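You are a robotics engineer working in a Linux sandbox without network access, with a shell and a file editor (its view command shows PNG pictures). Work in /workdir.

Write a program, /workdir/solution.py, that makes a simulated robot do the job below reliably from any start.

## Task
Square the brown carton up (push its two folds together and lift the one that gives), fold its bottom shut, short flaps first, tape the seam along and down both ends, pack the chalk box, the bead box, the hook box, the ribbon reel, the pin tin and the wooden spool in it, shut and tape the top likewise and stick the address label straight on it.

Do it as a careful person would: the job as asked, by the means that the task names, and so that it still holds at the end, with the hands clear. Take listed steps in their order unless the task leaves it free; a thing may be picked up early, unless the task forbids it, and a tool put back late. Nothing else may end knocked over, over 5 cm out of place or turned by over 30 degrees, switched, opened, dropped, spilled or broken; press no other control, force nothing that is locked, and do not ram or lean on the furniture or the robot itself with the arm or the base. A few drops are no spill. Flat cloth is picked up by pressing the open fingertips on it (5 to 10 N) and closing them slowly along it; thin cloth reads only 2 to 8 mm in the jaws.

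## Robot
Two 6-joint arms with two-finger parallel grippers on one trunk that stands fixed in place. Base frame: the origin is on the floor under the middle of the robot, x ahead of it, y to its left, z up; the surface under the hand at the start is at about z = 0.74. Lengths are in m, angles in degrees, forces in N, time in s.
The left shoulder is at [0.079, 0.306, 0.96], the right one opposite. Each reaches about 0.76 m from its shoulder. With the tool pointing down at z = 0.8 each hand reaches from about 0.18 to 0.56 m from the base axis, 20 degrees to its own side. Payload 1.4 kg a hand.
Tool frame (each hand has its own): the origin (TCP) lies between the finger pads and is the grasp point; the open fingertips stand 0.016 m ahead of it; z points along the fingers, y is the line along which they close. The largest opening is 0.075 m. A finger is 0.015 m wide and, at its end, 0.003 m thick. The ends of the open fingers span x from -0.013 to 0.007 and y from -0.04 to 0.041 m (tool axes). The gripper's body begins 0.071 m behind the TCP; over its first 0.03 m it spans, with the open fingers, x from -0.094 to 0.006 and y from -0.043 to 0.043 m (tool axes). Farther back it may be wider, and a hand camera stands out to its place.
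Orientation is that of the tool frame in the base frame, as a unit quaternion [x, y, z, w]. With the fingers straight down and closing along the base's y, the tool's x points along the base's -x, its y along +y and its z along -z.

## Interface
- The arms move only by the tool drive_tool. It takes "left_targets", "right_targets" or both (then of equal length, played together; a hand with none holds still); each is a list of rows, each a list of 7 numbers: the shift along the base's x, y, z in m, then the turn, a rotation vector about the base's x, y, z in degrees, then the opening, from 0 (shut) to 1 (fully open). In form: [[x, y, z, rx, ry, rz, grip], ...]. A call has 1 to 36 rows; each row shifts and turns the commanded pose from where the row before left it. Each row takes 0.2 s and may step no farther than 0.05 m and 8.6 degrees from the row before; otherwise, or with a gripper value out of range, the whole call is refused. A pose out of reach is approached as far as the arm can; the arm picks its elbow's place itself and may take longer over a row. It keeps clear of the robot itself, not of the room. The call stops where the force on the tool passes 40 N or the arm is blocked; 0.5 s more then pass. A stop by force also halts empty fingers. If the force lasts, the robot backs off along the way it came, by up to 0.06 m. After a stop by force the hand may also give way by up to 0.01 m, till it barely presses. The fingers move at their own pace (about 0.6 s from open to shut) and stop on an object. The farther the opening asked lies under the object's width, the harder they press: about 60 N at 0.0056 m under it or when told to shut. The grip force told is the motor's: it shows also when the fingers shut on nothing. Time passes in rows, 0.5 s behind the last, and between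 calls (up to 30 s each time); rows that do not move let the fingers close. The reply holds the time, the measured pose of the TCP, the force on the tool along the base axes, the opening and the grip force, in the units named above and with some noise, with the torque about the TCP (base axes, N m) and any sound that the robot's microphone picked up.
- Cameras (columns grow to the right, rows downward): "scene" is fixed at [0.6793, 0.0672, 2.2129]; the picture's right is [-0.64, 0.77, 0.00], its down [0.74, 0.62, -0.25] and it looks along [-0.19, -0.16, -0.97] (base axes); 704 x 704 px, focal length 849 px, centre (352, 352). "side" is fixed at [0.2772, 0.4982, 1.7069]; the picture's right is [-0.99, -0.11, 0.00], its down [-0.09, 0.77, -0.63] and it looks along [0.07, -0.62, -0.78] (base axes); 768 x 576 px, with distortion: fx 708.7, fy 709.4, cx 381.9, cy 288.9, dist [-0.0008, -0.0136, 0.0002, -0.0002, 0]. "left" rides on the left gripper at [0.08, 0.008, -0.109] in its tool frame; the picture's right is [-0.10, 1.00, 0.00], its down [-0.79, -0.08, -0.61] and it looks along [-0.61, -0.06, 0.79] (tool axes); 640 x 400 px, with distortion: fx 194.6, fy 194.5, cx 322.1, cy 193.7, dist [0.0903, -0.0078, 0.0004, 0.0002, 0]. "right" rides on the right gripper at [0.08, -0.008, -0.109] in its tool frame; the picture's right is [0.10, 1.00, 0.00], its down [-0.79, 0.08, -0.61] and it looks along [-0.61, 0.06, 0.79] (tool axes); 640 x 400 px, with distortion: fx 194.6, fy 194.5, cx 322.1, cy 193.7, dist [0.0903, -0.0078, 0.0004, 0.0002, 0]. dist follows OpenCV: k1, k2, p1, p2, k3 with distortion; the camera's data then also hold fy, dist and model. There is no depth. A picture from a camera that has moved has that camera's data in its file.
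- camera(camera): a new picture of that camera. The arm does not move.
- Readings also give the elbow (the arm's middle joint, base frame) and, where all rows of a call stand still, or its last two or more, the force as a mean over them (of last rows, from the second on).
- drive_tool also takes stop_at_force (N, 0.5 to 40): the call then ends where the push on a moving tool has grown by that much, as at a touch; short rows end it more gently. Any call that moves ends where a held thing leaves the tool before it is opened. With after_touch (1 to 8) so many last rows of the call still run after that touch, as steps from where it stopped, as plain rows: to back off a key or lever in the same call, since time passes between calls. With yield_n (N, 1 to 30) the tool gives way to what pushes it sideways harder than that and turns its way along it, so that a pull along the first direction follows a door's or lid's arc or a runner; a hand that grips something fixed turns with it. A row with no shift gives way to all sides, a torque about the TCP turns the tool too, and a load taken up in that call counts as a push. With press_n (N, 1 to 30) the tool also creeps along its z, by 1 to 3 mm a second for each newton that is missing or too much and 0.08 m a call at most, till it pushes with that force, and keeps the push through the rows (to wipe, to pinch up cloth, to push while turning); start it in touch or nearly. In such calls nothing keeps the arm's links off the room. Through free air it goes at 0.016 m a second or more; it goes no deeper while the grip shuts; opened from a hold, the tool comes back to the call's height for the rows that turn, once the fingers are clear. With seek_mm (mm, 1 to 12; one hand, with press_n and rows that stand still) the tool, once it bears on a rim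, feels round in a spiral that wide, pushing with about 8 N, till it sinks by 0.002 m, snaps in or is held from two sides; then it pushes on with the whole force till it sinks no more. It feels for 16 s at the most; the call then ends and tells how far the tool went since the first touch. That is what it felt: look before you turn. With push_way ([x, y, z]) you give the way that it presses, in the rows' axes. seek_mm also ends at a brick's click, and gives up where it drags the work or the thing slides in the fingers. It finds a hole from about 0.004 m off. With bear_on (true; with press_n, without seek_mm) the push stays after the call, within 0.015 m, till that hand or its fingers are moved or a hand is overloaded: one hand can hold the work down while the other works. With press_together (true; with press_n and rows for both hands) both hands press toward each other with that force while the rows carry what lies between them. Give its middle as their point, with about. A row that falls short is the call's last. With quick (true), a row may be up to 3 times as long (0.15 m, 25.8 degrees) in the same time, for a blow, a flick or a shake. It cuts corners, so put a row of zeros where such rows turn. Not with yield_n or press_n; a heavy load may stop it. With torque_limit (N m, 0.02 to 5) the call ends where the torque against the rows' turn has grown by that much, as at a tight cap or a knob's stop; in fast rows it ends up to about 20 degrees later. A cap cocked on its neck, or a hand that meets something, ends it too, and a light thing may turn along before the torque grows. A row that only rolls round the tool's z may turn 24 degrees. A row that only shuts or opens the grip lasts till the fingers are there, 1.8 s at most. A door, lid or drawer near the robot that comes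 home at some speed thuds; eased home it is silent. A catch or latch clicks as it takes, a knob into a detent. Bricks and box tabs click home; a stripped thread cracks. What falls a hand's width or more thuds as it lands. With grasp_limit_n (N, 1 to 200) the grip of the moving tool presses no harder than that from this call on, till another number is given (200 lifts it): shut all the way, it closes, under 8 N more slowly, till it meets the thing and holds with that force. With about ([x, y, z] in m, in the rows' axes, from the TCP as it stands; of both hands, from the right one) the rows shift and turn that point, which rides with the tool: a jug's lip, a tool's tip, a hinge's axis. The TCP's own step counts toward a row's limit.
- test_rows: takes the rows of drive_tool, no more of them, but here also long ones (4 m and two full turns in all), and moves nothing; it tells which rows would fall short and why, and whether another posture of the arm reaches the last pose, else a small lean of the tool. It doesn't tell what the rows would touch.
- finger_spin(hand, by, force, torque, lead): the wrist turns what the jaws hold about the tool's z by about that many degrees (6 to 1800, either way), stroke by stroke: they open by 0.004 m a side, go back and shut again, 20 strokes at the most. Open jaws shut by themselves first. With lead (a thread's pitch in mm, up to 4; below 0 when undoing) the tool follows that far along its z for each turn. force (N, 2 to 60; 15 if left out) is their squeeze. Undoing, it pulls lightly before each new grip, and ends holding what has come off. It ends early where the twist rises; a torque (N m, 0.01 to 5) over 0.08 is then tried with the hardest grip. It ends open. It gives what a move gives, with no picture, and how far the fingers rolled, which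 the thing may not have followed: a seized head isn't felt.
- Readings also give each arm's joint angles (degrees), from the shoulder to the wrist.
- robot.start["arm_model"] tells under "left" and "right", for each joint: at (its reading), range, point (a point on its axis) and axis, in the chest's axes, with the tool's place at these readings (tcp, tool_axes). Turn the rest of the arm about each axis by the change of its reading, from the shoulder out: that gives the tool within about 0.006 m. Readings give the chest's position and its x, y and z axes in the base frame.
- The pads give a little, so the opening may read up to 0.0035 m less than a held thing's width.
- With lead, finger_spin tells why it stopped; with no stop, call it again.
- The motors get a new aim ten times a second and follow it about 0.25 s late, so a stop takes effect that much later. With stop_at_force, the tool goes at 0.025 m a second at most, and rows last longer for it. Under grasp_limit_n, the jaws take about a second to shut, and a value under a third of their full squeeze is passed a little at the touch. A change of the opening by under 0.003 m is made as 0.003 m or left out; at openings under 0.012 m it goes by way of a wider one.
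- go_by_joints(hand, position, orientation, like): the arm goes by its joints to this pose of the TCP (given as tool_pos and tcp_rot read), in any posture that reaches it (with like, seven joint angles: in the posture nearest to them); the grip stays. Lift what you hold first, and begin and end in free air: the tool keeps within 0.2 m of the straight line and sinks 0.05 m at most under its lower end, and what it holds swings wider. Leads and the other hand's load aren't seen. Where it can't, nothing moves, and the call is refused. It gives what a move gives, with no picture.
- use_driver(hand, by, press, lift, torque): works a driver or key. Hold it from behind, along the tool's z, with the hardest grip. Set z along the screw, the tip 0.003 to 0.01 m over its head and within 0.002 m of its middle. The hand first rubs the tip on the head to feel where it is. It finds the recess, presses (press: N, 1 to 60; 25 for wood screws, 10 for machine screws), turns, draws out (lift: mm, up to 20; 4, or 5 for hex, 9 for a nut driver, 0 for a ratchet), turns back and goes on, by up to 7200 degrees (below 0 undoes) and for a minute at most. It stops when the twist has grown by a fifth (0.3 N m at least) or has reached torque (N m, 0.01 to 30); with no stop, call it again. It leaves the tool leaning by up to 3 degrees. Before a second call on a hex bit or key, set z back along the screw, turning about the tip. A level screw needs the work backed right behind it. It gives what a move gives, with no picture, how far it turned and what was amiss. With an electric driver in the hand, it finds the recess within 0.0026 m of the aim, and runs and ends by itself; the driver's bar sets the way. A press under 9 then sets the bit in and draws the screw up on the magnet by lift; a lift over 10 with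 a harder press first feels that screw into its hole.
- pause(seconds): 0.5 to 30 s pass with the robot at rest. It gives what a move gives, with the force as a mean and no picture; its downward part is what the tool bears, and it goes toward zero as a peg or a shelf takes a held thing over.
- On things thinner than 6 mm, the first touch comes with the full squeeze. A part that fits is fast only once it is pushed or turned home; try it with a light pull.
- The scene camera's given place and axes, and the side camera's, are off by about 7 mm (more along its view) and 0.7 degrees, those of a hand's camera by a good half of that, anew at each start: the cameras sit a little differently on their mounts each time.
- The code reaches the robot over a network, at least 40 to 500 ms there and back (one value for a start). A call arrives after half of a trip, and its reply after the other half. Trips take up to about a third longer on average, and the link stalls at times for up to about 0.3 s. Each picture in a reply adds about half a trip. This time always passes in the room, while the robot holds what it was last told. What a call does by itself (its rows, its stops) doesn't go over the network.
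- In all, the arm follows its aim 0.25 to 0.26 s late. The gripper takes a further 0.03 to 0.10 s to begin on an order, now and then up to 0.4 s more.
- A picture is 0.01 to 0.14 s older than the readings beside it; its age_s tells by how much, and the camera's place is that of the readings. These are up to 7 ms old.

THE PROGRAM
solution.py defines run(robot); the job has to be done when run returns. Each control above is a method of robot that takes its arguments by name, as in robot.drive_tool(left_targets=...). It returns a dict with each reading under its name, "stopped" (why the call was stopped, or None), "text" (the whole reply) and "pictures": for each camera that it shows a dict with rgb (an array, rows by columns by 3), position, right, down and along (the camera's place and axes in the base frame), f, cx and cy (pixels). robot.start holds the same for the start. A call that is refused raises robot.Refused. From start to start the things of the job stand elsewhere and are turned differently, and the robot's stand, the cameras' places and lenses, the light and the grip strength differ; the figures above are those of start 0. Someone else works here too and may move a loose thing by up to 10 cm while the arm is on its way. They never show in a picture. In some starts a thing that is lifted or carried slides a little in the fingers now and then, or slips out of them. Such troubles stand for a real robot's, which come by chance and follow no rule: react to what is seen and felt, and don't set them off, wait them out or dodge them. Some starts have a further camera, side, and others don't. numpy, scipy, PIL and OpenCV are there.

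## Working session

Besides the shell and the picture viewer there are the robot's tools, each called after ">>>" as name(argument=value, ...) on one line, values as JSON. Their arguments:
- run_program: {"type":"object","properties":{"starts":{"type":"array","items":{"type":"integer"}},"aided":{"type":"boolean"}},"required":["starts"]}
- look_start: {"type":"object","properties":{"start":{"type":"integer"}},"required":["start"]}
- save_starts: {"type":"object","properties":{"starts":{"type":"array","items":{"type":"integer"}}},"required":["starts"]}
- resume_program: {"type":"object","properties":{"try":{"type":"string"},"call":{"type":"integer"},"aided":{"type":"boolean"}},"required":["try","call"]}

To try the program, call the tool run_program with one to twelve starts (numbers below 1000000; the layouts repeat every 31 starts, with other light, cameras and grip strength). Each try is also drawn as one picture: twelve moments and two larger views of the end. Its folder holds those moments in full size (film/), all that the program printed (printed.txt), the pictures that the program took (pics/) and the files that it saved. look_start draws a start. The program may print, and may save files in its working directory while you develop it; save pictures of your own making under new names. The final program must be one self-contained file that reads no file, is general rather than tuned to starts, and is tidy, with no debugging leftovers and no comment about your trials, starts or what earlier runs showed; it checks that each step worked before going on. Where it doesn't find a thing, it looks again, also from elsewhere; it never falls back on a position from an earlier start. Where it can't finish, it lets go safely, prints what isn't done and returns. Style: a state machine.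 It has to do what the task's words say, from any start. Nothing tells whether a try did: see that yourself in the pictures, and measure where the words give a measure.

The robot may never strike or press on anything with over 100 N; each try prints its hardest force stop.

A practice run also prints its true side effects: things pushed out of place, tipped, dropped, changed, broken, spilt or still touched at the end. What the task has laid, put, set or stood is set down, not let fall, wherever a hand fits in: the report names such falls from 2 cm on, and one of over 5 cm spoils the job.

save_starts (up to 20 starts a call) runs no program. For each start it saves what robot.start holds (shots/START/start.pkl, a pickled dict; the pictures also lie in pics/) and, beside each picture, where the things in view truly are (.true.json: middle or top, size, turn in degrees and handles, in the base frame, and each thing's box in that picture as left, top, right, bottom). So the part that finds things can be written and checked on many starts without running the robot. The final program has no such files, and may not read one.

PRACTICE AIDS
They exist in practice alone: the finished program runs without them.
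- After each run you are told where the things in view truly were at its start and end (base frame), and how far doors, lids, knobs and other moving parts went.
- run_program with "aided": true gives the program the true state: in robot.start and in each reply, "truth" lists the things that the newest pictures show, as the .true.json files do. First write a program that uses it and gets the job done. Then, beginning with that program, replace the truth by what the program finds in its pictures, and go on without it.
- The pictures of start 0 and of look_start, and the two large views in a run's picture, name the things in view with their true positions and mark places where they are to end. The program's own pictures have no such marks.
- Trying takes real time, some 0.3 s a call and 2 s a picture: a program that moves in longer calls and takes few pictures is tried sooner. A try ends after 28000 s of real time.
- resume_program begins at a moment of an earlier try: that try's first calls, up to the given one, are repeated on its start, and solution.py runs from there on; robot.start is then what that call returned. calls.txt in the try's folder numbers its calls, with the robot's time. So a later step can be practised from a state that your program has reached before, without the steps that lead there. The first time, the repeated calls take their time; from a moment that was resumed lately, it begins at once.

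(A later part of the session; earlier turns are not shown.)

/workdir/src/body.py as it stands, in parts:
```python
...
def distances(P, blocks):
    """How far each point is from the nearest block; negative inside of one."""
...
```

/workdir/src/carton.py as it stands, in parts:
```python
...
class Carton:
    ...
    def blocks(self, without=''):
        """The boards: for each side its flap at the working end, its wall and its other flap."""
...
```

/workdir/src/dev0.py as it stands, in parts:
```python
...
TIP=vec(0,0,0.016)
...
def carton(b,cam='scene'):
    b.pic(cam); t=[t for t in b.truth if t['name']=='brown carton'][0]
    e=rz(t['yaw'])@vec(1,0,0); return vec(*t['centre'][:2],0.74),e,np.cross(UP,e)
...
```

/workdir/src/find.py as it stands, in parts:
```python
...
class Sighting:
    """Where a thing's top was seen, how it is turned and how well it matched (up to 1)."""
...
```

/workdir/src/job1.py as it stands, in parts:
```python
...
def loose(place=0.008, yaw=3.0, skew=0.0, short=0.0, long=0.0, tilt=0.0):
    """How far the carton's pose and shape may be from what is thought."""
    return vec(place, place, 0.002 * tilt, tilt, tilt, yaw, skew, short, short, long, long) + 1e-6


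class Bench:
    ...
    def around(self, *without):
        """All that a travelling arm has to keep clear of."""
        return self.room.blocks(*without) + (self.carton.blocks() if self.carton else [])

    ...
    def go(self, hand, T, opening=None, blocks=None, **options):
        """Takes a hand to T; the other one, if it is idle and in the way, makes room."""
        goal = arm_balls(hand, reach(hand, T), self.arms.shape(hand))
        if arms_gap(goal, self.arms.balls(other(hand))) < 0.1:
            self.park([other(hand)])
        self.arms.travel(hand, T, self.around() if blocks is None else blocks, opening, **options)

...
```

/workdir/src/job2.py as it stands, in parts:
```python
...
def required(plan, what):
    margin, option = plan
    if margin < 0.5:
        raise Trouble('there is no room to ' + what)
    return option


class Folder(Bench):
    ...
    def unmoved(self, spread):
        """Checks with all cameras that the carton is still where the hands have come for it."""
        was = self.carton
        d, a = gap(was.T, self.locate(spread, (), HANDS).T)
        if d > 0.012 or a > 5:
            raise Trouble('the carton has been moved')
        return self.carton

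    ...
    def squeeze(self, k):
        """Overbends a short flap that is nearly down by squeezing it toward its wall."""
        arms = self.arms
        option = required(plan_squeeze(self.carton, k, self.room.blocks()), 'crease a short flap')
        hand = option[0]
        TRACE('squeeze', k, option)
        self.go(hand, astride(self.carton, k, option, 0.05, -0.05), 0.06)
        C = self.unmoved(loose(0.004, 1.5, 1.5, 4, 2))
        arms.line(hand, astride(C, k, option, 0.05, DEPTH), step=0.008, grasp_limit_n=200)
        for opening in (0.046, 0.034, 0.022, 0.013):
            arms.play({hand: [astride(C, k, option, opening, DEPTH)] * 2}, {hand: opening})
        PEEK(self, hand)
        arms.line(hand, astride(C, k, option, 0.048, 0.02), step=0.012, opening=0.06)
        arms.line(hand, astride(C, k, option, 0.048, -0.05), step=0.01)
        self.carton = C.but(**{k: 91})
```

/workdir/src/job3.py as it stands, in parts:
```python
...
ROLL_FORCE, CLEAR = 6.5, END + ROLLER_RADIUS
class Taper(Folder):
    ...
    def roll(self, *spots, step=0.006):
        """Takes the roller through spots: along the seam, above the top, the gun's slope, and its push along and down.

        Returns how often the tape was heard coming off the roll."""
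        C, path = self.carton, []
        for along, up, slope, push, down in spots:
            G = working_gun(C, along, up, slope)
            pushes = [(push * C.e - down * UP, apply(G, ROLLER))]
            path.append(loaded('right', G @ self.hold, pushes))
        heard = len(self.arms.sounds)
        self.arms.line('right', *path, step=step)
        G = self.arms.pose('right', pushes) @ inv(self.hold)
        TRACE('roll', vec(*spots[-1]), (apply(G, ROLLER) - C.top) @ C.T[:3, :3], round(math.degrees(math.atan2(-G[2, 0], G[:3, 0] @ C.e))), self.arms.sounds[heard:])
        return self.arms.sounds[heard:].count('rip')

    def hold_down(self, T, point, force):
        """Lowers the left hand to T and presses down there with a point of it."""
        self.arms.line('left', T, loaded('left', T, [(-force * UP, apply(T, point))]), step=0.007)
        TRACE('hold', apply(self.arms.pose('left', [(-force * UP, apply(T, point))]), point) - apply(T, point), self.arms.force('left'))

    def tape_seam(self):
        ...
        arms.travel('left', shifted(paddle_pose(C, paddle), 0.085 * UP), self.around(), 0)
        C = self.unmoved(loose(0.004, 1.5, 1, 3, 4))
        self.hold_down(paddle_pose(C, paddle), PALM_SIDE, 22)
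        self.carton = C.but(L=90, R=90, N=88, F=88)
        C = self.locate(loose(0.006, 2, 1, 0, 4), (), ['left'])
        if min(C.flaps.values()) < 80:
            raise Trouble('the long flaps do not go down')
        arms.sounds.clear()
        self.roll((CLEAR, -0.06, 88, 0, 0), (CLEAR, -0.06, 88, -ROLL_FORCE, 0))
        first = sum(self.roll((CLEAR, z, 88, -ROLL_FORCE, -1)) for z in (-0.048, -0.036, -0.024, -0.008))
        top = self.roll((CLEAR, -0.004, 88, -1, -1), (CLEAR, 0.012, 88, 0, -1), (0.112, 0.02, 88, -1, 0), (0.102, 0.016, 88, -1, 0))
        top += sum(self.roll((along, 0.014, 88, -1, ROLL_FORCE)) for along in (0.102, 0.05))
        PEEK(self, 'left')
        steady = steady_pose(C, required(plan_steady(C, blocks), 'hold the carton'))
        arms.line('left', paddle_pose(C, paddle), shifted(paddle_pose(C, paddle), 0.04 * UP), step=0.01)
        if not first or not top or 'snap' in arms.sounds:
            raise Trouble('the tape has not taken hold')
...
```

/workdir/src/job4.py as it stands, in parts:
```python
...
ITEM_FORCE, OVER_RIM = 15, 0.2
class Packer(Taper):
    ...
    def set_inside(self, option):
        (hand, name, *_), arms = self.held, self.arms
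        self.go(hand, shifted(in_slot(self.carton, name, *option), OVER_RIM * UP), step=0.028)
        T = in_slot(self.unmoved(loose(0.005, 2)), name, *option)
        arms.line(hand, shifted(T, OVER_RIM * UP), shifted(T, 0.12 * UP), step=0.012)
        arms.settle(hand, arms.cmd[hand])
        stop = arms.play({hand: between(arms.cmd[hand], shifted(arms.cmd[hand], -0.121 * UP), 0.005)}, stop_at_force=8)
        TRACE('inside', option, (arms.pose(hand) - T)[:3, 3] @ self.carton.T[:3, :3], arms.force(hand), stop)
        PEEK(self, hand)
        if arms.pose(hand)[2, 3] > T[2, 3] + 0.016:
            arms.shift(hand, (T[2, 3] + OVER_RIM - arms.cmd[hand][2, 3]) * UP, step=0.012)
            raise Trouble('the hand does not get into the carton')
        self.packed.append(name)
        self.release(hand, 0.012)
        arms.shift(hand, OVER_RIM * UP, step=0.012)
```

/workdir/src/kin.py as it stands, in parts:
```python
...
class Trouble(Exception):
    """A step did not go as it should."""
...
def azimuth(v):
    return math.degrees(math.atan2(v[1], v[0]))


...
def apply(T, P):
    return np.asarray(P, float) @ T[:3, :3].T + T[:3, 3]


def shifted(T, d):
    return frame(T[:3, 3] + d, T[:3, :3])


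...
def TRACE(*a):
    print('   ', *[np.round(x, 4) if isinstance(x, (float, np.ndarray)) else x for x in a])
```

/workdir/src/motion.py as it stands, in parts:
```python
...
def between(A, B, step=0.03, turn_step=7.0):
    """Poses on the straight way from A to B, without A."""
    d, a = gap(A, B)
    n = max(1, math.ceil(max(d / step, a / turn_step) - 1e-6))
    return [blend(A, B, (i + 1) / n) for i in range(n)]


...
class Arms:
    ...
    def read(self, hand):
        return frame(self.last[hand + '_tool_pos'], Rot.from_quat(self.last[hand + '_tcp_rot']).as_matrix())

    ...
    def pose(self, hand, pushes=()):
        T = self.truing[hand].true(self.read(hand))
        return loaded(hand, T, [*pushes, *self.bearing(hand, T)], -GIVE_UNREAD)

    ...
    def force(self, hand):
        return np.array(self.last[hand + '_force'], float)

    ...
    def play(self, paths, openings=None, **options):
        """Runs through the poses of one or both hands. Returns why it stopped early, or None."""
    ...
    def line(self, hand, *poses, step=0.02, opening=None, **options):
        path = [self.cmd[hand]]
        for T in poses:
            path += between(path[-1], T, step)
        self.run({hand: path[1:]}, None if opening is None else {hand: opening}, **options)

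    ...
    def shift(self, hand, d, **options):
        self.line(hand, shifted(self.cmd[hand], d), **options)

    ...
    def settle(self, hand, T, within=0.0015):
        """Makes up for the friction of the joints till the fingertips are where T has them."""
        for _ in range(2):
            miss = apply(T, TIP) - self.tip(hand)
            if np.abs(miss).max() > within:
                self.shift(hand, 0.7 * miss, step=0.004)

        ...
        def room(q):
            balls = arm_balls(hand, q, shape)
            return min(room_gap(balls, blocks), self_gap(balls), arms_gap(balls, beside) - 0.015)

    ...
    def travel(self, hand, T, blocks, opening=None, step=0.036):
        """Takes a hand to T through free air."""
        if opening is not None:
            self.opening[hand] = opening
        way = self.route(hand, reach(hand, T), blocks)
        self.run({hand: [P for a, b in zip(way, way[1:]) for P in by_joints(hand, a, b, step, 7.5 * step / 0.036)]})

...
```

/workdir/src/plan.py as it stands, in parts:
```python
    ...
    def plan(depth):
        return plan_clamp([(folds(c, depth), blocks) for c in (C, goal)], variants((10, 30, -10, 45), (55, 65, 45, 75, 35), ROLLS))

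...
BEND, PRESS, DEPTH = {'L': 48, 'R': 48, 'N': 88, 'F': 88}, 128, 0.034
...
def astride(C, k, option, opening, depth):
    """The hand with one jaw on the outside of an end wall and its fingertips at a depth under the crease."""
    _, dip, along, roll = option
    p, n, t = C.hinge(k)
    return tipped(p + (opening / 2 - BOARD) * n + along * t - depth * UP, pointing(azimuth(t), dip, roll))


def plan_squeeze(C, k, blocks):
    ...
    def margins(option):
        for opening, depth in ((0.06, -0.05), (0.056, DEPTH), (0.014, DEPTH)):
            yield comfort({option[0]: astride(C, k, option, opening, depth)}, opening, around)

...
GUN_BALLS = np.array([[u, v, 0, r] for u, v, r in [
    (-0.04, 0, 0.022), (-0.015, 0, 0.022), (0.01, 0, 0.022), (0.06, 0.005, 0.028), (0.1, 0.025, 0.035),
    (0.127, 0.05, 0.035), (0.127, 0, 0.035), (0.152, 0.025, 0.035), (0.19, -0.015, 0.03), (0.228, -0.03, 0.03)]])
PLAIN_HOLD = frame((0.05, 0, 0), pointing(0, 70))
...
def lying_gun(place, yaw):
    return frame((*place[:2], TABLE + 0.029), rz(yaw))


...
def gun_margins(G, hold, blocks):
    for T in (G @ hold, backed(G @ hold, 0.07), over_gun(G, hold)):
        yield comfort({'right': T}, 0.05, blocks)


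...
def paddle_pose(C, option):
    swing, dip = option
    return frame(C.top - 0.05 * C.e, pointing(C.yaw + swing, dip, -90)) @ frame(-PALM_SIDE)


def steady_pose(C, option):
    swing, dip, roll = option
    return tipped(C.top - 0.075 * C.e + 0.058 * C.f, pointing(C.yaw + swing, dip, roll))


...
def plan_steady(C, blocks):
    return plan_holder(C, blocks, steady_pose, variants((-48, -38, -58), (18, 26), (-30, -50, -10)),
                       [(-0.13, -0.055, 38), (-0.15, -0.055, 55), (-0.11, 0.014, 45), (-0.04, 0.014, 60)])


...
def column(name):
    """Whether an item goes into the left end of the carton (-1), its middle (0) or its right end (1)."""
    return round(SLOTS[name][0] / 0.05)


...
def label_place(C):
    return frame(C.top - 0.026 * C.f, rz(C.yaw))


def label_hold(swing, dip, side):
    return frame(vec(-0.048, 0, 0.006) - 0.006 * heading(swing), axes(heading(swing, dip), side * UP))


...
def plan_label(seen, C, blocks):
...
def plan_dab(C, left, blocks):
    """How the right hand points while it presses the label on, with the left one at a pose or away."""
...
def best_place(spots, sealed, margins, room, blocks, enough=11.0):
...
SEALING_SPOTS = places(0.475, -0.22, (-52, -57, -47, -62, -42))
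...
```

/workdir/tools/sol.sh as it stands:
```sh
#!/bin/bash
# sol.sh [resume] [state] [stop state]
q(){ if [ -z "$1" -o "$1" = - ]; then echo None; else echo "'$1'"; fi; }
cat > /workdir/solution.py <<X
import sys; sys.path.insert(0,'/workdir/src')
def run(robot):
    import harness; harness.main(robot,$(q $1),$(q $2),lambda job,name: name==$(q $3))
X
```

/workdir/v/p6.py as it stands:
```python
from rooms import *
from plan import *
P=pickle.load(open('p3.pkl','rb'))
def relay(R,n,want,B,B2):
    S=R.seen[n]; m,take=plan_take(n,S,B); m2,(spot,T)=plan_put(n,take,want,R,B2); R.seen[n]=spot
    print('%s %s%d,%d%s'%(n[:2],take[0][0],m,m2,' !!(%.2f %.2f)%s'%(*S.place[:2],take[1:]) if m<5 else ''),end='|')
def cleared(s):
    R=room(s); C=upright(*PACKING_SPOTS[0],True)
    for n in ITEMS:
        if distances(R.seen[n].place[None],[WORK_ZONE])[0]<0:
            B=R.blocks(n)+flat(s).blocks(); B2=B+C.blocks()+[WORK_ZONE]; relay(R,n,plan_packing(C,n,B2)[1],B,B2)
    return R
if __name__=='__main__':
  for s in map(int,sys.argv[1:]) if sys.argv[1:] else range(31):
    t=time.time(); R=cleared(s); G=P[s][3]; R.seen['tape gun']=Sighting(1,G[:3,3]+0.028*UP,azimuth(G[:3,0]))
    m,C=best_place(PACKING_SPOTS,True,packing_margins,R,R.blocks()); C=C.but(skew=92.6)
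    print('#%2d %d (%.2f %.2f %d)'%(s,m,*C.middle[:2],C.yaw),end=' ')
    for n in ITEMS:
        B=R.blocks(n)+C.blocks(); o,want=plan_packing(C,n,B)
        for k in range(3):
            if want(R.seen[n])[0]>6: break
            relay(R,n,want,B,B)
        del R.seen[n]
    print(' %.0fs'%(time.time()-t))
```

```bash
cd /workdir; python3 - <<'E'
p='src/job2.py'; s=open(p).read()
old=s[s.index("        self.go(hand, astride(self.carton, k, option, 0.05, -0.05), 0.06)"):]
new='''        self.go(hand, astride(self.carton, k, option, 0.05, -0.05), 0.07)
        C = self.unmoved(loose(0.004, 1.5, 1.5, 4, 2))
        above = astride(C, k, option, 0.05, -0.036)
        arms.line(hand, above, grasp_limit_n=45)
        arms.settle(hand, above)
        arms.shift(hand, -0.046 * UP, step=0.008)
        miss = arms.tip(hand) - apply(astride(C, k, option, 0.05, 0.01), TIP)
        TRACE('down', miss @ C.T[:3, :3], arms.force(hand))
        if miss[2] > 0.007 or np.linalg.norm(miss) > 0.014:
            arms.line(hand, above, step=0.01)
            raise Trouble('the fingers do not get astride the wall')
        arms.line(hand, astride(C, k, option, 0.052, DEPTH), step=0.008, opening=0.062)
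        for opening in (0.046, 0.034, 0.022, 0.013):
            arms.play({hand: [astride(C, k, option, opening, DEPTH)] * 2}, {hand: opening})
        PEEK(self, hand)
        arms.line(hand, astride(C, k, option, 0.048, 0.02), step=0.012, opening=0.06)
        arms.line(hand, astride(C, k, option, 0.048, -0.05), step=0.01)
        self.carton = C.but(**{k: 91})
'''
s=s.replace(old,new); open(p,'w').write(s)
p='src/plan.py'; s=open(p).read()
s=s.replace("((0.06, -0.05), (0.056, DEPTH), (0.014, DEPTH))","((0.07, -0.05), (0.056, DEPTH), (0.014, DEPTH))"); open(p,'w').write(s)

p='src/job3.py'; s=open(p).read()
s=s.replace("Returns how often the tape was heard coming off the roll.","Returns how often the tape has been heard coming off the roll since it last tore.")
s=s.replace("        return self.arms.sounds[heard:].count('rip')\n","        return ''.join(self.arms.sounds).split('snap')[-1].count('rip')\n")
old=s[s.index("        self.roll((CLEAR, -0.06, 88, 0, 0)"):]
new='''        self.roll((CLEAR, -0.048, 88, 0, 0), (CLEAR, -0.048, 88, -ROLL_FORCE, 0))
        first = [self.roll((CLEAR, z, 88, -ROLL_FORCE, -1)) for z in (-0.036, -0.024, -0.008)][-1]
        self.roll((CLEAR, -0.004, 88, -1, -1), (CLEAR, 0.012, 88, 0, -1), (0.116, 0.02, 88, 0, 0), (0.106, 0.016, 88, 0, 0))
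        begun = [self.roll((along, 0.014, 88, push, ROLL_FORCE)) for along, push in ((0.104, 0), (0.05, -1))][-1]
        PEEK(self, 'left')
        steady = steady_pose(C, required(plan_steady(C, blocks), 'hold the carton'))
        arms.line('left', paddle_pose(C, paddle), shifted(paddle_pose(C, paddle), 0.04 * UP), step=0.01)
        if not 2 <= first < begun:
            raise Trouble('the tape has not taken hold')
        arms.travel('left', shifted(steady, 0.035 * UP), self.around())
        self.hold_down(shifted(steady, 0.004 * UP), TIP, 16)
        top = [self.roll((along, 0.014, slope, -1, ROLL_FORCE)) for along, slope in ((0, 78), (-0.04, 60), (-0.075, 52), (-0.104, 46))][-1]
        PEEK(self)
        self.roll((-0.106, 0.014, 45, -1, 0), (-CLEAR - 0.004, 0.012, 40, -1, 0), (-CLEAR - 0.004, -0.012, 38, 0, 1))
        last = [self.roll((-CLEAR, z, 38, ROLL_FORCE, 1)) for z in (-0.012, -0.024, -0.036, -0.047)]
        PEEK(self, 'left')
        for slope in range(42, 75, 4):
            if not self.roll((-CLEAR, -0.054, slope, 2, 1)):
                break
        self.roll((-0.15, -0.05, 60, 0, 0), (-0.16, 0.05, 65, 0, 0), step=0.012)
        self.roll((-0.02, 0.08, 70, 0, 0), step=0.02)
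        arms.line('left', steady, shifted(steady, 0.045 * UP), step=0.01)
        TRACE('rips', first, begun, top, last)
        if top < first + 7 or max(last) < top + 2:
            raise Trouble('the tape does not run along the whole seam and down both ends')
'''
s=s.replace(old,new); open(p,'w').write(s)

p='src/job4.py'; s=open(p).read()
old=s[s.index("        stop = arms.play({hand: between(arms.cmd[hand], shifted(arms.cmd[hand], -0.121"):s.index("        self.packed.append(name)")]
new='''        down = shifted(arms.cmd[hand], -0.121 * UP)
        for aside in (0, 0.006, -0.006):
            goal = shifted(down, aside * (column(name) or -1) * self.carton.e)
            if aside:
                arms.line(hand, shifted(goal, (arms.cmd[hand][2, 3] + 0.008 - goal[2, 3]) * UP), step=0.005)
            stop = arms.play({hand: between(arms.cmd[hand], goal, 0.005)}, stop_at_force=8)
            TRACE('inside', option, (arms.pose(hand) - T)[:3, 3] @ self.carton.T[:3, :3], arms.force(hand), stop)
            PEEK(self, hand)
            if arms.pose(hand)[2, 3] < T[2, 3] + 0.014:
                break
        else:
            arms.shift(hand, (T[2, 3] + OVER_RIM - arms.cmd[hand][2, 3]) * UP, step=0.012)
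            raise Trouble('the hand does not get into the carton')
'''
s=s.replace(old,new); open(p,'w').write(s)
E
cat > v/p7.py <<'E'
from p6 import *
for s in range(31):
    R=room(s); t=time.time()
    for n in ITEMS: del R.seen[n]
    B=R.blocks(); G=P[s][3]; home=R.seen['tape gun']; R.seen['tape gun']=Sighting(1,G[:3,3]+0.028*UP,azimuth(G[:3,0]))
    m,C=best_place(SEALING_SPOTS,True,sealing_margins,R,R.blocks()); C=C.but(**SHUT); R.seen['tape gun']=home
    ml,o=plan_label(R.seen['label'],C,R.blocks('label'))
    H=lying_gun(home.place,home.yaw); around=R.blocks('tape gun')+C.blocks()
    print(s,'seal %d (%.2f %.2f %d)'%(m,*C.middle[:2],C.yaw),'label %d'%ml,o,'dab %d %d'%(plan_dab(C,label_place(C)@label_hold(*o),B)[0],plan_dab(C,None,B)[0]),
      'gun %d, gap %d'%(min(gun_margins(H,PLAIN_HOLD,around)),1000*(distances(apply(H,GUN_BALLS[:,:3]),around)-GUN_BALLS[:,3]).min()),'%.0fs'%(time.time()-t))
E
cd v; python3 p7.py; cd ..; tools/sol.sh 091/663
```

```text
0 seal 11 (0.47 -0.22 -52) label 11 (12, 17, -1) dab 1 38 gun 39, gap 17 0s
1 seal 15 (0.52 -0.22 -52) label 10 (0, 17, 1) dab 0 32 gun -120, gap 99 0s
2 seal 12 (0.49 -0.22 -52) label 10 (0, 17, 1) dab 0 35 gun 31, gap 99 0s
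3 seal 13 (0.53 -0.18 -47) label 10 (0, 17, 1) dab 0 25 gun 50, gap 84 0s
4 seal 11 (0.47 -0.22 -52) label 12 (-24, 30, 1) dab 14 38 gun 37, gap 105 0s
5 seal 11 (0.47 -0.22 -52) label 10 (0, 17, 1) dab 0 38 gun 42, gap 107 0s
6 seal 14 (0.53 -0.20 -52) label 15 (0, 30, 1) dab 13 28 gun 43, gap 27 0s
7 seal 11 (0.47 -0.22 -52) label 17 (0, 24, 1) dab 7 38 gun 48, gap 76 0s
8 seal 13 (0.49 -0.22 -52) label 10 (0, 17, 1) dab 0 35 gun 33, gap 105 0s
9 seal 13 (0.49 -0.22 -52) label 10 (0, 17, 1) dab 0 35 gun 14, gap 106 0s
10 seal 11 (0.47 -0.22 -52) label 10 (0, 17, 1) dab 0 38 gun 34, gap 71 0s
11 seal 8 (0.57 -0.12 -47) label 10 (0, 17, 1) dab 0 20 gun 40, gap 105 1s
12 seal 11 (0.47 -0.22 -52) label 10 (0, 17, 1) dab 0 38 gun 47, gap 106 0s
13 seal 9 (0.47 -0.22 -57) label 10 (0, 17, 1) dab 0 40 gun 38, gap 52 1s
14 seal 11 (0.47 -0.22 -52) label 10 (0, 17, 1) dab 0 38 gun 45, gap 99 0s
15 seal 4 (0.45 -0.22 -62) label 11 (-12, 17, 1) dab 1 44 gun 37, gap 38 1s
16 seal 11 (0.47 -0.22 -52) label 10 (0, 17, 1) dab 0 38 gun 42, gap 89 0s
17 seal 11 (0.47 -0.22 -52) label 10 (0, 17, 1) dab 0 38 gun 39, gap 105 0s
18 seal 12 (0.52 -0.22 -52) label 10 (0, 17, 1) dab 0 32 gun 48, gap 66 0s
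19 seal 11 (0.47 -0.22 -52) label 10 (0, 17, 1) dab 0 38 gun 44, gap 93 0s
20 seal 11 (0.47 -0.22 -52) label 10 (0, 17, 1) dab 0 38 gun 37, gap 106 0s
21 seal 11 (0.47 -0.22 -52) label 10 (0, 17, 1) dab 0 38 gun 18, gap 106 0s
22 seal 11 (0.47 -0.22 -52) label 10 (0, 17, 1) dab 0 38 gun 36, gap 105 0s
23 seal 11 (0.47 -0.22 -52) label 10 (0, 17, 1) dab 0 38 gun 45, gap 105 0s
24 seal 13 (0.49 -0.22 -52) label 8 (12, 30, 1) dab 13 35 gun 47, gap 81 0s
25 seal 6 (0.57 -0.10 -47) label 10 (0, 17, 1) dab 0 18 gun 45, gap 90 1s
26 seal 15 (0.52 -0.22 -52) label 10 (0, 17, 1) dab 0 32 gun 44, gap 80 0s
27 seal 7 (0.47 -0.30 -47) label 10 (0, 17, 1) dab 0 33 gun 35, gap 75 1s
28 seal 11 (0.47 -0.22 -52) label 16 (0, 24, 1) dab 7 38 gun 43, gap 104 0s
29 seal 11 (0.47 -0.22 -52) label 10 (0, 17, 1) dab 0 38 gun 38, gap 103 0s
30 seal 8 (0.52 -0.18 -52) label 10 (0, 17, 1) dab 0 32 gun 52, gap 57 1s
```

>>> resume_program(try="091_start16", call=663, aided=true)

```text
start 16: the program ran to its end; ended at 1527 s after 160 calls; force stops 0; side effects: np label is still touched; picture: runs/092_start16/film.png
truly, at the start (base frame, m): brown carton middle [0.431, -0.122, 0.742], turned -86.0 degrees; chalk box middle [0.266, 0.022, 0.752], turned -166.0 degrees; brown carton inside top [0.387, -0.125, 0.818], turned -86.0 degrees; bead box middle [0.279, 0.111, 0.757], turned 15.0 degrees; hook box middle [0.496, 0.079, 0.75], turned 34.0 degrees; ribbon reel middle [0.31, 0.235, 0.754], turned 18.0 degrees; pin tin middle [0.382, 0.17, 0.753], turned -86.0 degrees; wooden spool middle [0.418, 0.228, 0.76], turned -174.0 degrees; address label middle [0.594, 0.14, 0.815], turned -86.0 degrees; brown carton left bottom flap middle [0.344, -0.093, 0.748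], turned to 0.0 degrees (shut 90.0, open 0.0); brown carton front bottom flap middle [0.343, -0.128, 0.742], turned to 0.0 degrees (shut 90.0, open 0.0); spool rod middle [0.377, 0.305, 0.794], turned -86.0 degrees; brown carton left wall middle [0.429, -0.087, 0.748], turned to 2.0 degrees (shut 90.0, open 0.0); brown carton back bottom flap middle [0.353, -0.278, 0.751], turned to 0.0 degrees (shut 90.0, open 0.0); cone holder middle [0.284, 0.294, 0.757], turned -86.0 degrees; spool rod middle [0.418, 0.308, 0.794], turned -86.0 degrees
truly, at the end (base frame, m): brown carton middle [0.553, -0.17, 0.792], turned -52.0 degrees; pin tin middle [0.446, -0.241, 0.756], turned -23.0 degrees; wooden spool middle [0.475, -0.194, 0.764], turned 27.0 degrees; address label middle [0.326, 0.427, 1.02], turned 24.0 degrees; spool rod middle [0.377, 0.305, 0.794], turned -86.0 degrees; cone holder middle [0.276, 0.413, 0.757], turned -86.0 degrees; spool rod middle [0.418, 0.308, 0.794], turned -86.0 degrees; cone holder middle [0.272, 0.473, 0.757], turned -86.0 degrees; cone holder middle [0.28, 0.354, 0.757], turned -86.0 degrees; spool rod middle [0.46, 0.311, 0.794], turned -86.0 degrees; cone holder middle [0.284, 0.294, 0.757], turned -86.0 degrees; thread guide bar middle [0.357, 0.519, 0.746], turned -86.0 degrees; felt pad middle [0.266, 0.549, 0.744], turned -86.0 degrees; spool rod middle [0.502, 0.314, 0.794], turned -86.0 degrees; thread mast middle [0.558, 0.318, 0.85], turned -86.0 degrees; rod block middle [0.471, 0.312, 0.754], turned -86.0 degrees
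truly, parts that move: brown carton left bottom flap turns from 90 (shut) to 0 (open) degrees: 0 at the start, 0 to 89.9 on the way, 89.7 at the end; brown carton front bottom flap turns from 90 (shut) to 0 (open) degrees: 0 at the start, 0 to 90.2 on the way, 90 at the end; brown carton left wall turns from 90 (shut) to 0 (open) degrees: 2 at the start, 2 to 88.2 on the way, 88.2 at the end; brown carton back bottom flap turns from 90 (shut) to 0 (open) degrees: 0 at the start, 0 to 90.2 on the way, 90 at the end; brown carton left top flap turns from 90 (shut) to 0 (open) degrees: 0 at the start, 0 to 146.5 on the way, 90 at the end; brown carton front top flap turns from 90 (shut) to 0 (open) degrees: -1.5 at the start, -1.5 to 90.3 on the way, 90.3 at the end; brown carton back top flap turns from 90 (shut) to 0 (open) degrees: 0.3 at the start, 0.3 to 90.3 on the way, 90.3 at the end; brown carton right top flap turns from 90 (shut) to 0 (open) degrees: -1.5 at the start, -2.3 to 152.7 on the way, 90 at the end
sr (0.494 -0.219 -53) sk92 L90 R85 N84 F87 sup0.78 n291 | [0 0 2] y-52.0 t90 sk88 bT90 fT90 lT90 rT90
  fit@773 sr (0.494 -0.218 -53) sk92 L89 R84 N84 F86 sup0.79 n292 | [0 1 2] y-52.0 t90 sk88 bT90 fT90 lT90 rT90
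  see@774 tape gun scene 0.91 [0 8] -2
  see@774 label scene 0.29 [100 362] 56
  see@774 label scene 0.50 [ 41 358] 57
    review label 0.5008 [-0.08  -0.006  0.   ]
== stick_label call 774 t1461 cpu11
  fit@779 slr (0.493 -0.218 -52) sk92 L89 R84 N84 F86 sup0.79 n282 | [-1  2  2] y-52.0 t90 sk88 bT90 fT90 lT90 rT90
  see@782 hanging label scene 0.55 [-4 -1] 90
  see@782 hanging label right 0.43 [15  2] 90
    hanging label 0.5513 [0. 0. 0.] -0.7103
Trouble in stick_label: there is no room to press the label on
   at call 782 required:12<lay_label:43<stick_label:210
  fit@789 sr (0.494 -0.218 -53) sk92 L87 R81 N82 F84 sup0.85 n289 | [0 1 2] y-52.0 t90 sk88 bT90 fT90 lT90 rT90
  fit@789 sr (0.494 -0.218 -53) sk92 L87 R81 N83 F84 sup0.85 n289 | [0 1 2] y-52.0 t90 sk88 bT90 fT90 lT90 rT90
  see@790 tape gun scene 0.91 [0 8] -2
  see@790 label scene 0.29 [100 362] 56
  see@790 label scene 0.50 [ 41 358] 57
    review label 0.5011 [-0.08  -0.006  0.   ]
== stick_label call 790 t1479 cpu14
  fit@795 slr (0.494 -0.218 -53) sk92 L87 R81 N83 F84 sup0.75 n257 | [0 1 2] y-52.0 t90 sk88 bT90 fT90 lT90 rT90
  see@798 hanging label scene 0.55 [-5  1] 90
  see@798 hanging label right 0.44 [10 -2] 95
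    hanging label 0.5532 [-0.0016  0.0012  0.    ] -0.7103
Trouble in stick_label: there is no room to press the label on
   at call 798 required:12<lay_label:43<stick_label:210
  fit@805 sr (0.494 -0.218 -53) sk92 L89 R88 N83 F86 sup0.79 n294 | [0 0 2] y-52.0 t90 sk88 bT90 fT90 lT90 rT90
  fit@805 sr (0.494 -0.218 -53) sk92 L89 R80 N83 F86 sup0.79 n289 | [0 1 2] y-52.0 t90 sk88 bT90 fT90 lT90 rT90
  see@806 tape gun scene 0.91 [0 8] -2
  see@806 label scene 0.29 [ 99 361] 56
  see@806 label scene 0.50 [ 40 357] 57
    review label 0.5008 [-0.08  -0.006  0.   ]
== stick_label call 806 t1498 cpu17
  fit@811 slr (0.494 -0.218 -53) sk92 L89 R88 N83 F86 sup0.78 n275 | [0 1 2] y-52.0 t90 sk88 bT90 fT90 lT90 rT90
  see@814 hanging label scene 0.55 [-4 -1] 90
  see@814 hanging label right 0.43 [15  2] 91
    hanging label 0.5547 [0. 0. 0.] -0.7103
Trouble in stick_label: there is no room to press the label on
   at call 814 required:12<lay_label:43<stick_label:210
Not done: sticking the label on, tidying up.
END call 823 t1525 cpu18 mem147 [0.553, -0.17, 0.792] y-52.0 t90
```

```bash
cd /workdir; sed -n 1,75p runs/092_start16/printed.txt | cut -c1-200; ls runs/092_start16/pics | grep png | tr '\n' ' '
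```

```text
== tape call 663 t0 cpu1
  fit@669 slr (0.494 -0.217 -52) sk92 L89 R90 N43 F44 sup0.82 n297 | [1 0 2] y-52.0 t90 sk88 bB90 bT42 fB90 fT43 lT88 rB90 rT88
    hold [-0.0034 -0.0009 -0.0088] [-7.   9.5 26.4]
  fit@672 sl (0.492 -0.218 -52) sk91 L90 R90 N86 F87 sup0.81 n227 | [-1  1  2] y-52.0 t90 sk88 bT90 fT88 lT90 rT90
    roll [ 0.1275 -0.048  88.     -6.5     0.    ] [ 0.1286 -0.0011 -0.0533] 89 ['rip']
    roll [ 0.1275 -0.036  88.     -6.5    -1.    ] [ 0.1287  0.0012 -0.0444] 88 []
    roll [ 0.1275 -0.024  88.     -6.5    -1.    ] [ 0.1294  0.0004 -0.0316] 88 ['rip']
    roll [ 0.1275 -0.008  88.     -6.5    -1.    ] [ 0.1292  0.0001 -0.0142] 88 ['rip']
    roll [ 0.106  0.016 88.     0.     0.   ] [ 0.1049 -0.0002  0.0125] 89 []
    roll [ 0.104  0.014 88.     0.     6.5  ] [ 0.1171 -0.0065  0.0028] 87 []
    roll [ 0.05   0.014 88.    -1.     6.5  ] [0.0624 0.0053 0.0119] 86 ['rip']
  peek@680 [-1  1  2] y-52.0 t90 sk88 bT90 fT90 lT90 rT90 gun err(uvw) [-4  1  4] y-53.0 t90 | est y-50 t90
    hold [-0.0044 -0.0016  0.0001] [ 0.   0.8 19.8]
    roll [ 0.     0.014 78.    -1.     6.5  ] [-0.0022  0.0069  0.0111] 79 ['rip', 'rip']
    roll [-0.04   0.014 60.    -1.     6.5  ] [-0.0399  0.006   0.0095] 60 ['rip', 'rip']
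    roll [-0.075  0.014 52.    -1.     6.5  ] [-0.0775  0.0034  0.009 ] 53 ['rip']
    roll [-0.104  0.014 46.    -1.     6.5  ] [-0.104   0.0024  0.0082] 46 ['rip']
  peek@688 [-1  1  2] y-52.0 t90 sk88 bT90 fT90 lT90 rT90 gun err(uvw) [-2  5  2] y-53.0 t90 | est y-51 t90
    roll [-0.1315 -0.012  38.      0.      1.    ] [-0.1372  0.003  -0.0236] 40 []
    roll [-0.1275 -0.012  38.      6.5     1.    ] [-0.1309  0.0003 -0.0241] 39 ['rip']
    roll [-0.1275 -0.024  38.      6.5     1.    ] [-0.1308  0.001  -0.0348] 39 ['rip']
    roll [-0.1275 -0.036  38.      6.5     1.    ] [-0.1308  0.0005 -0.048 ] 39 ['rip']
    roll [-0.1275 -0.047  38.      6.5     1.    ] [-0.1309  0.0006 -0.0579] 39 []
  peek@694 [-1  1  2] y-52.0 t90 sk88 bT90 fB90 fT90 lT90 rT90 gun err(uvw) [-4 -1  1] y-53.0 t90 | est y-53 t89
    roll [-0.1275 -0.054  42.      2.      1.    ] [-0.1269  0.0018 -0.0599] 42 ['snap', 'rip']
    roll [-0.1275 -0.054  46.      2.      1.    ] [-0.1263 -0.0028 -0.0627] 46 []
    roll [-0.1275 -0.054  50.      2.      1.    ] [-0.1274 -0.0006 -0.0621] 50 ['snap']
    roll [-0.16  0.05 65.    0.    0.  ] [-0.1579  0.0019  0.0439] 65 []
    roll [-0.02  0.08 70.    0.    0.  ] [-0.0217 -0.0002  0.0741] 71 []
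    rips 3 4 10 [11, 12, 13, 13]
  fit@703 sl (0.494 -0.218 -52) sk92 L89 R90 N54 F36 sup0.79 n228 | [0 1 2] y-52.0 t90 sk88 bT90 fB90 fT90 lT90 rT90
  fit@703 sl (0.495 -0.218 -52) sk92 L90 R90 N90 F89 sup0.94 n280 | [1 1 2] y-52.0 t90 sk88 bT90 fB90 fT90 lT90 rT90
== rest_gun call 703 t1342 cpu3
  peek@707 [1 1 2] y-52.0 t90 sk88 bT90 fT90 lT90 rT90 gun err(uvw) [2 1 4] y38.0 t1 | est y38 t2
== return_gun call 710 t1362 cpu3
  see@712 tape gun right 0.78 [ 2 -4] 1
  peek@715 [1 1 2] y-52.0 t90 sk88 bB90 bT90 fT90 lT90 rT90 
  peek@717 [1 1 2] y-52.0 t90 sk88 bB90 bT90 fT90 lT90 rT90 gun err(uvw) [3 2 1] y38.0 t0 | est y38 t1
  peek@720 [1 1 2] y-52.0 t90 sk88 bB90 bT90 fT90 lT90 rT90 gun err(uvw) [3 1 2] y13.0 t1 | est y13 t0
  see@726 tape gun scene 0.91 [-1  8] -2
== stick_label call 726 t1394 cpu5
  see@728 label left 0.90 [-1 -1] 1
  peek@732 [1 1 2] y-52.0 t90 sk88 fB90 fT90 lT90 
    peel [0.  0.3 0.9] 0.0002 ['rip', 'snap']
    peel [ 0.7  0.3 -1.9] 0.0002 ['rip', 'snap']
    peel [ 0.6  0.3 -1. ] 0.0002 ['rip', 'snap']
    peel [ 0.3 -0.6 -1.5] 0.0002 ['rip', 'snap']
  fit@741 slr (0.494 -0.218 -53) sk92 L90 R90 N90 F89 sup0.77 n290 | [1 1 2] y-52.0 t90 sk88 bB90 bT90 fB90 fT90 lT90 rT90
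  see@744 hanging label scene 0.55 [-5  0] 89
  see@744 hanging label right 0.43 [11 -1] 100
    hanging label 0.5452 [-0.001  0.002  0.   ] -0.7103
  see@747 hanging label scene 0.54 [-5  0] 89
  see@747 hanging label right 0.38 [ 35 -16] 56
    hanging label 0.541 [-0.001  0.002  0.   ] -0.7103
  see@750 hanging label scene 0.52 [-5  0] 89
  see@750 hanging label right 0.43 [14 -4] 96
    hanging label 0.5209 [-0.001  0.002  0.   ] -0.7103
Trouble in stick_label: the label is not to be seen over the carton
   at call 750 see_label:35<lay_label:42<stick_label:210
  fit@757 sr (0.494 -0.218 -52) sk92 L88 R92 N84 F85 sup0.84 n295 | [0 1 2] y-52.0 t90 sk88 bT90 fT90 lT90 rT90
  fit@757 sr (0.494 -0.219 -52) sk92 L88 R87 N84 F85 sup0.84 n298 | [0 0 2] y-52.0 t90 sk88 bT90 fT90 lT90 rT90
  see@758 tape gun scene 0.91 [0 8] -2
  see@758 label scene 0.29 [ 97 362] 56
  see@758 label scene 0.50 [ 38 358] 57
    review label 0.5004 [-0.08  -0.006  0.   ]
== stick_label call 758 t1442 cpu9
  fit@763 slr (0.494 -0.218 -53) sk92 L88 R87 N84 F85 sup0.76 n262 | [0 1 2] y-52.0 t90 sk88 bT90 fT90 lT90 rT90
  see@766 hanging label scene 0.56 [-4 -1] 90
  see@766 hanging label right 0.44 [11 -2] 97
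    hanging label 0.5565 [-0.0016  0.0012  0.    ] -0.7103
Trouble in stick_label: there is no room to press the label on
   at call 766 required:12<lay_label:43<stick_label:210
  fit@773 sr (0.494 -0.219 -53) sk92 L90 R85 N84 F87 sup0.78 n291 | [0 0 2] y-52.0 t90 sk88 bT90 fT90 lT90 rT90
  fit@773 sr (0.494 -0.218 -53) sk92 L89 R84 N84 F86 sup0.79 n292 | [0 1 2] y-52.0 t90 sk88 bT90 fT90 lT90 rT90
  see@774 tape gun scene 0.91 [0 8] -2
730_right.png 734_scene.png 735_left.png 736_right.png 738_scene.png 739_left.png 747_left.png 755_scene.png 761_left.png 769_scene.png 770_left.png 774_right.png 779_right.png 782_right.png 784_right.png 787_right.png 793_scene.png 795_left.png 799_left.png 806_scene.png 807_left.png 808_right.png 810_scene.png 811_right.png 813_scene.png 814_right.png 816_scene.png 817_right.png 823_scene.png 824_right.png 825_scene.png 828_scene.png 829_left.png 830_right.png 832_scene.png 833_right.png 839_scene.png 840_right.png 841_scene.png 844_scene.png 845_left.png 846_right.png 848_scene.png 849_right.png 855_scene.png 856_right.png 857_scene.png 860_scene.png 861_left.png 862_right.png 864_scene.png 865_right.png 871_scene.png 872_right.png 873_scene.png 876_scene.png 877_left.png 878_right.png 880_scene.png 881_right.png 888_scene.png 889_left.png 890_right.png 
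```

View /workdir/runs/092_start16/film.png

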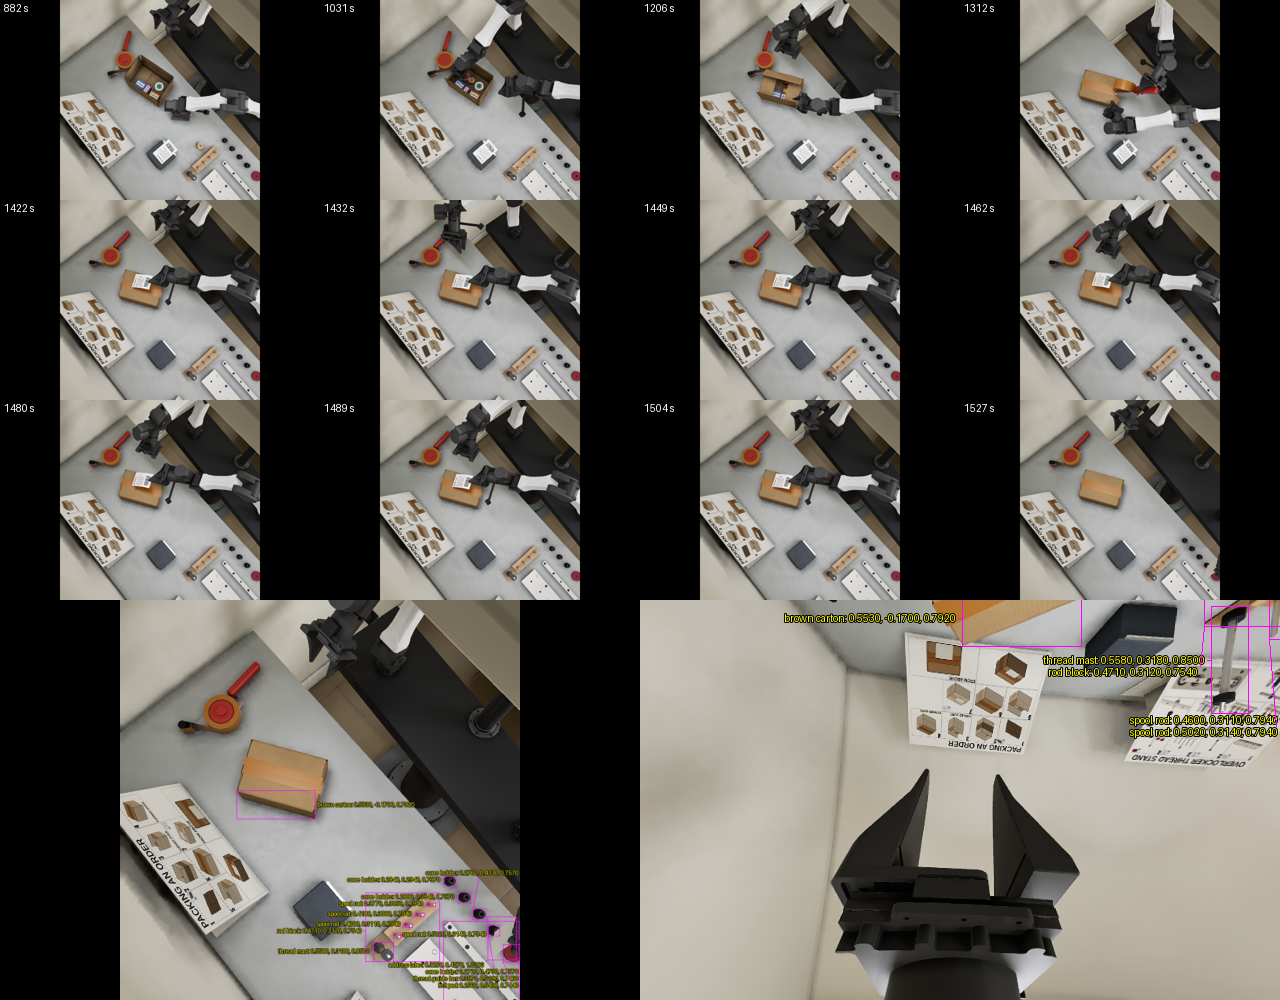

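```bash
cd /workdir; python3 - <<'E'
from PIL import Image
d='runs/092_start16/pics/'
a=Image.open(d+'810_scene.png').crop((190,220,420,400)).resize((690,540),Image.LANCZOS)
b=Image.open(d+'811_right.png').crop((170,0,470,230)).resize((690,530),Image.LANCZOS)
c=Image.open(d+'807_left.png').resize((690,431),Image.LANCZOS)
e=Image.open(d+'890_right.png').crop((255,20,425,160)).rotate(180).resize((690,568),Image.LANCZOS)
o=Image.new('RGB',(1380,1110)); o.paste(a,(0,0)); o.paste(b,(690,0)); o.paste(c,(0,540)); o.paste(e,(690,540)); o.save('v/a.png')
E
```

```text
(no output)
```

View /workdir/v/a.png

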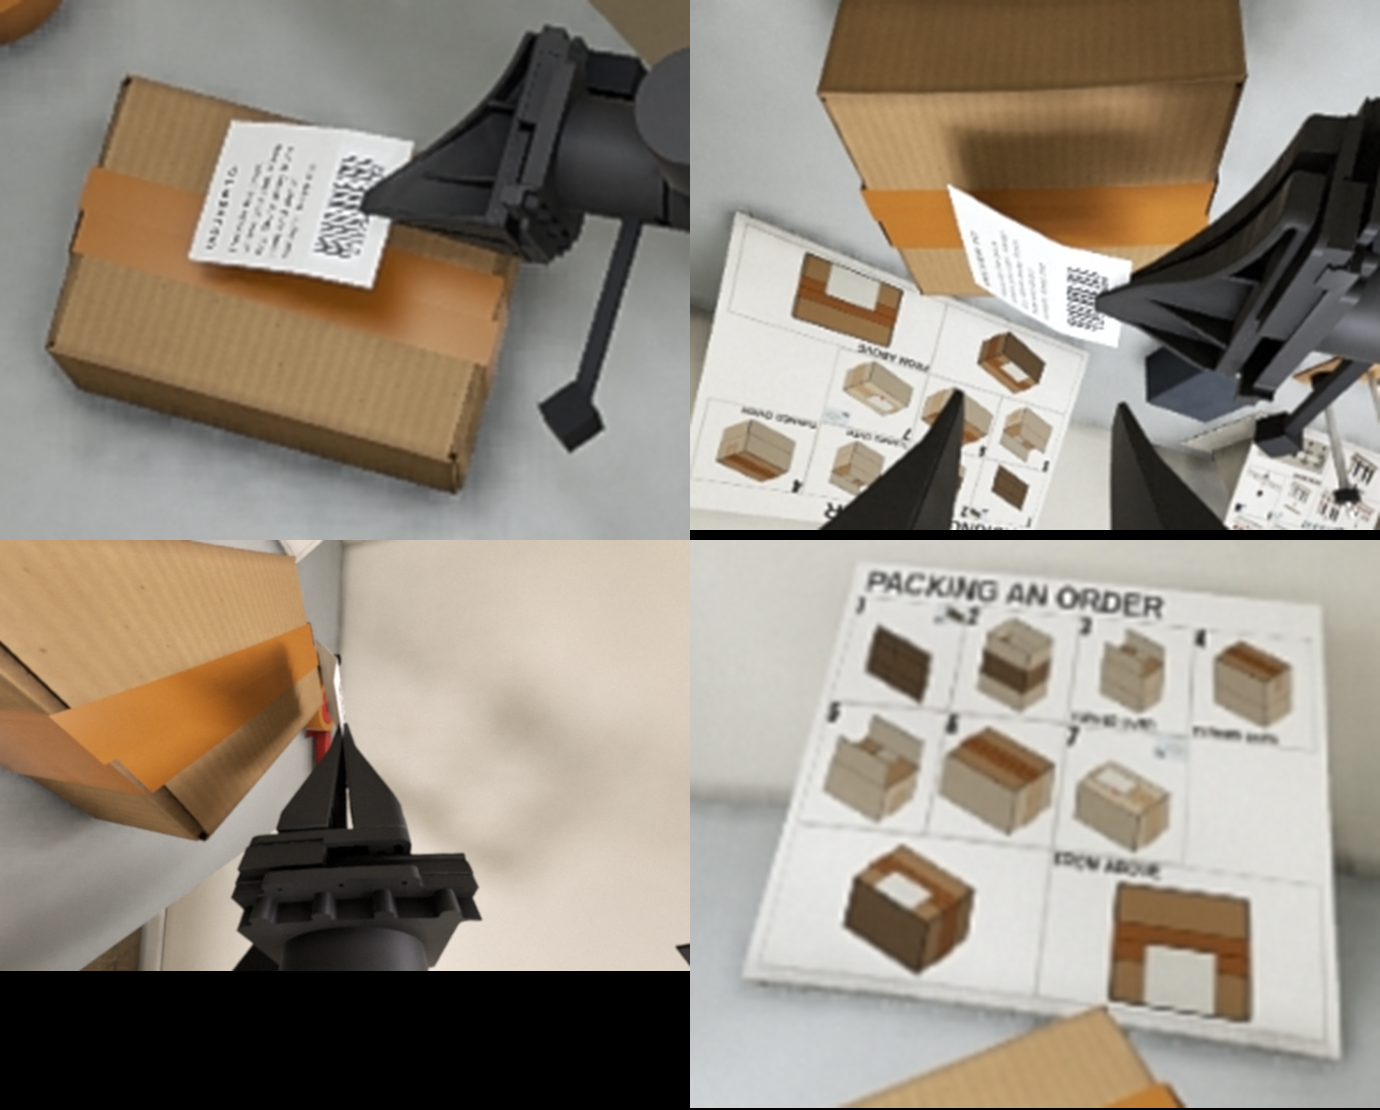

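```bash
cd /workdir; python3 - <<'E'
from PIL import Image
d='runs/092_start16/pics/'
L=[Image.open(d+n).resize((800,500),Image.LANCZOS) for n in ('770_left.png','787_right.png','817_right.png','774_right.png')]
o=Image.new('RGB',(1600,1000))
for i,a in enumerate(L): o.paste(a,(i%2*800,i//2*500))
o.save('v/a.png')
E
```

```text
(no output)
```

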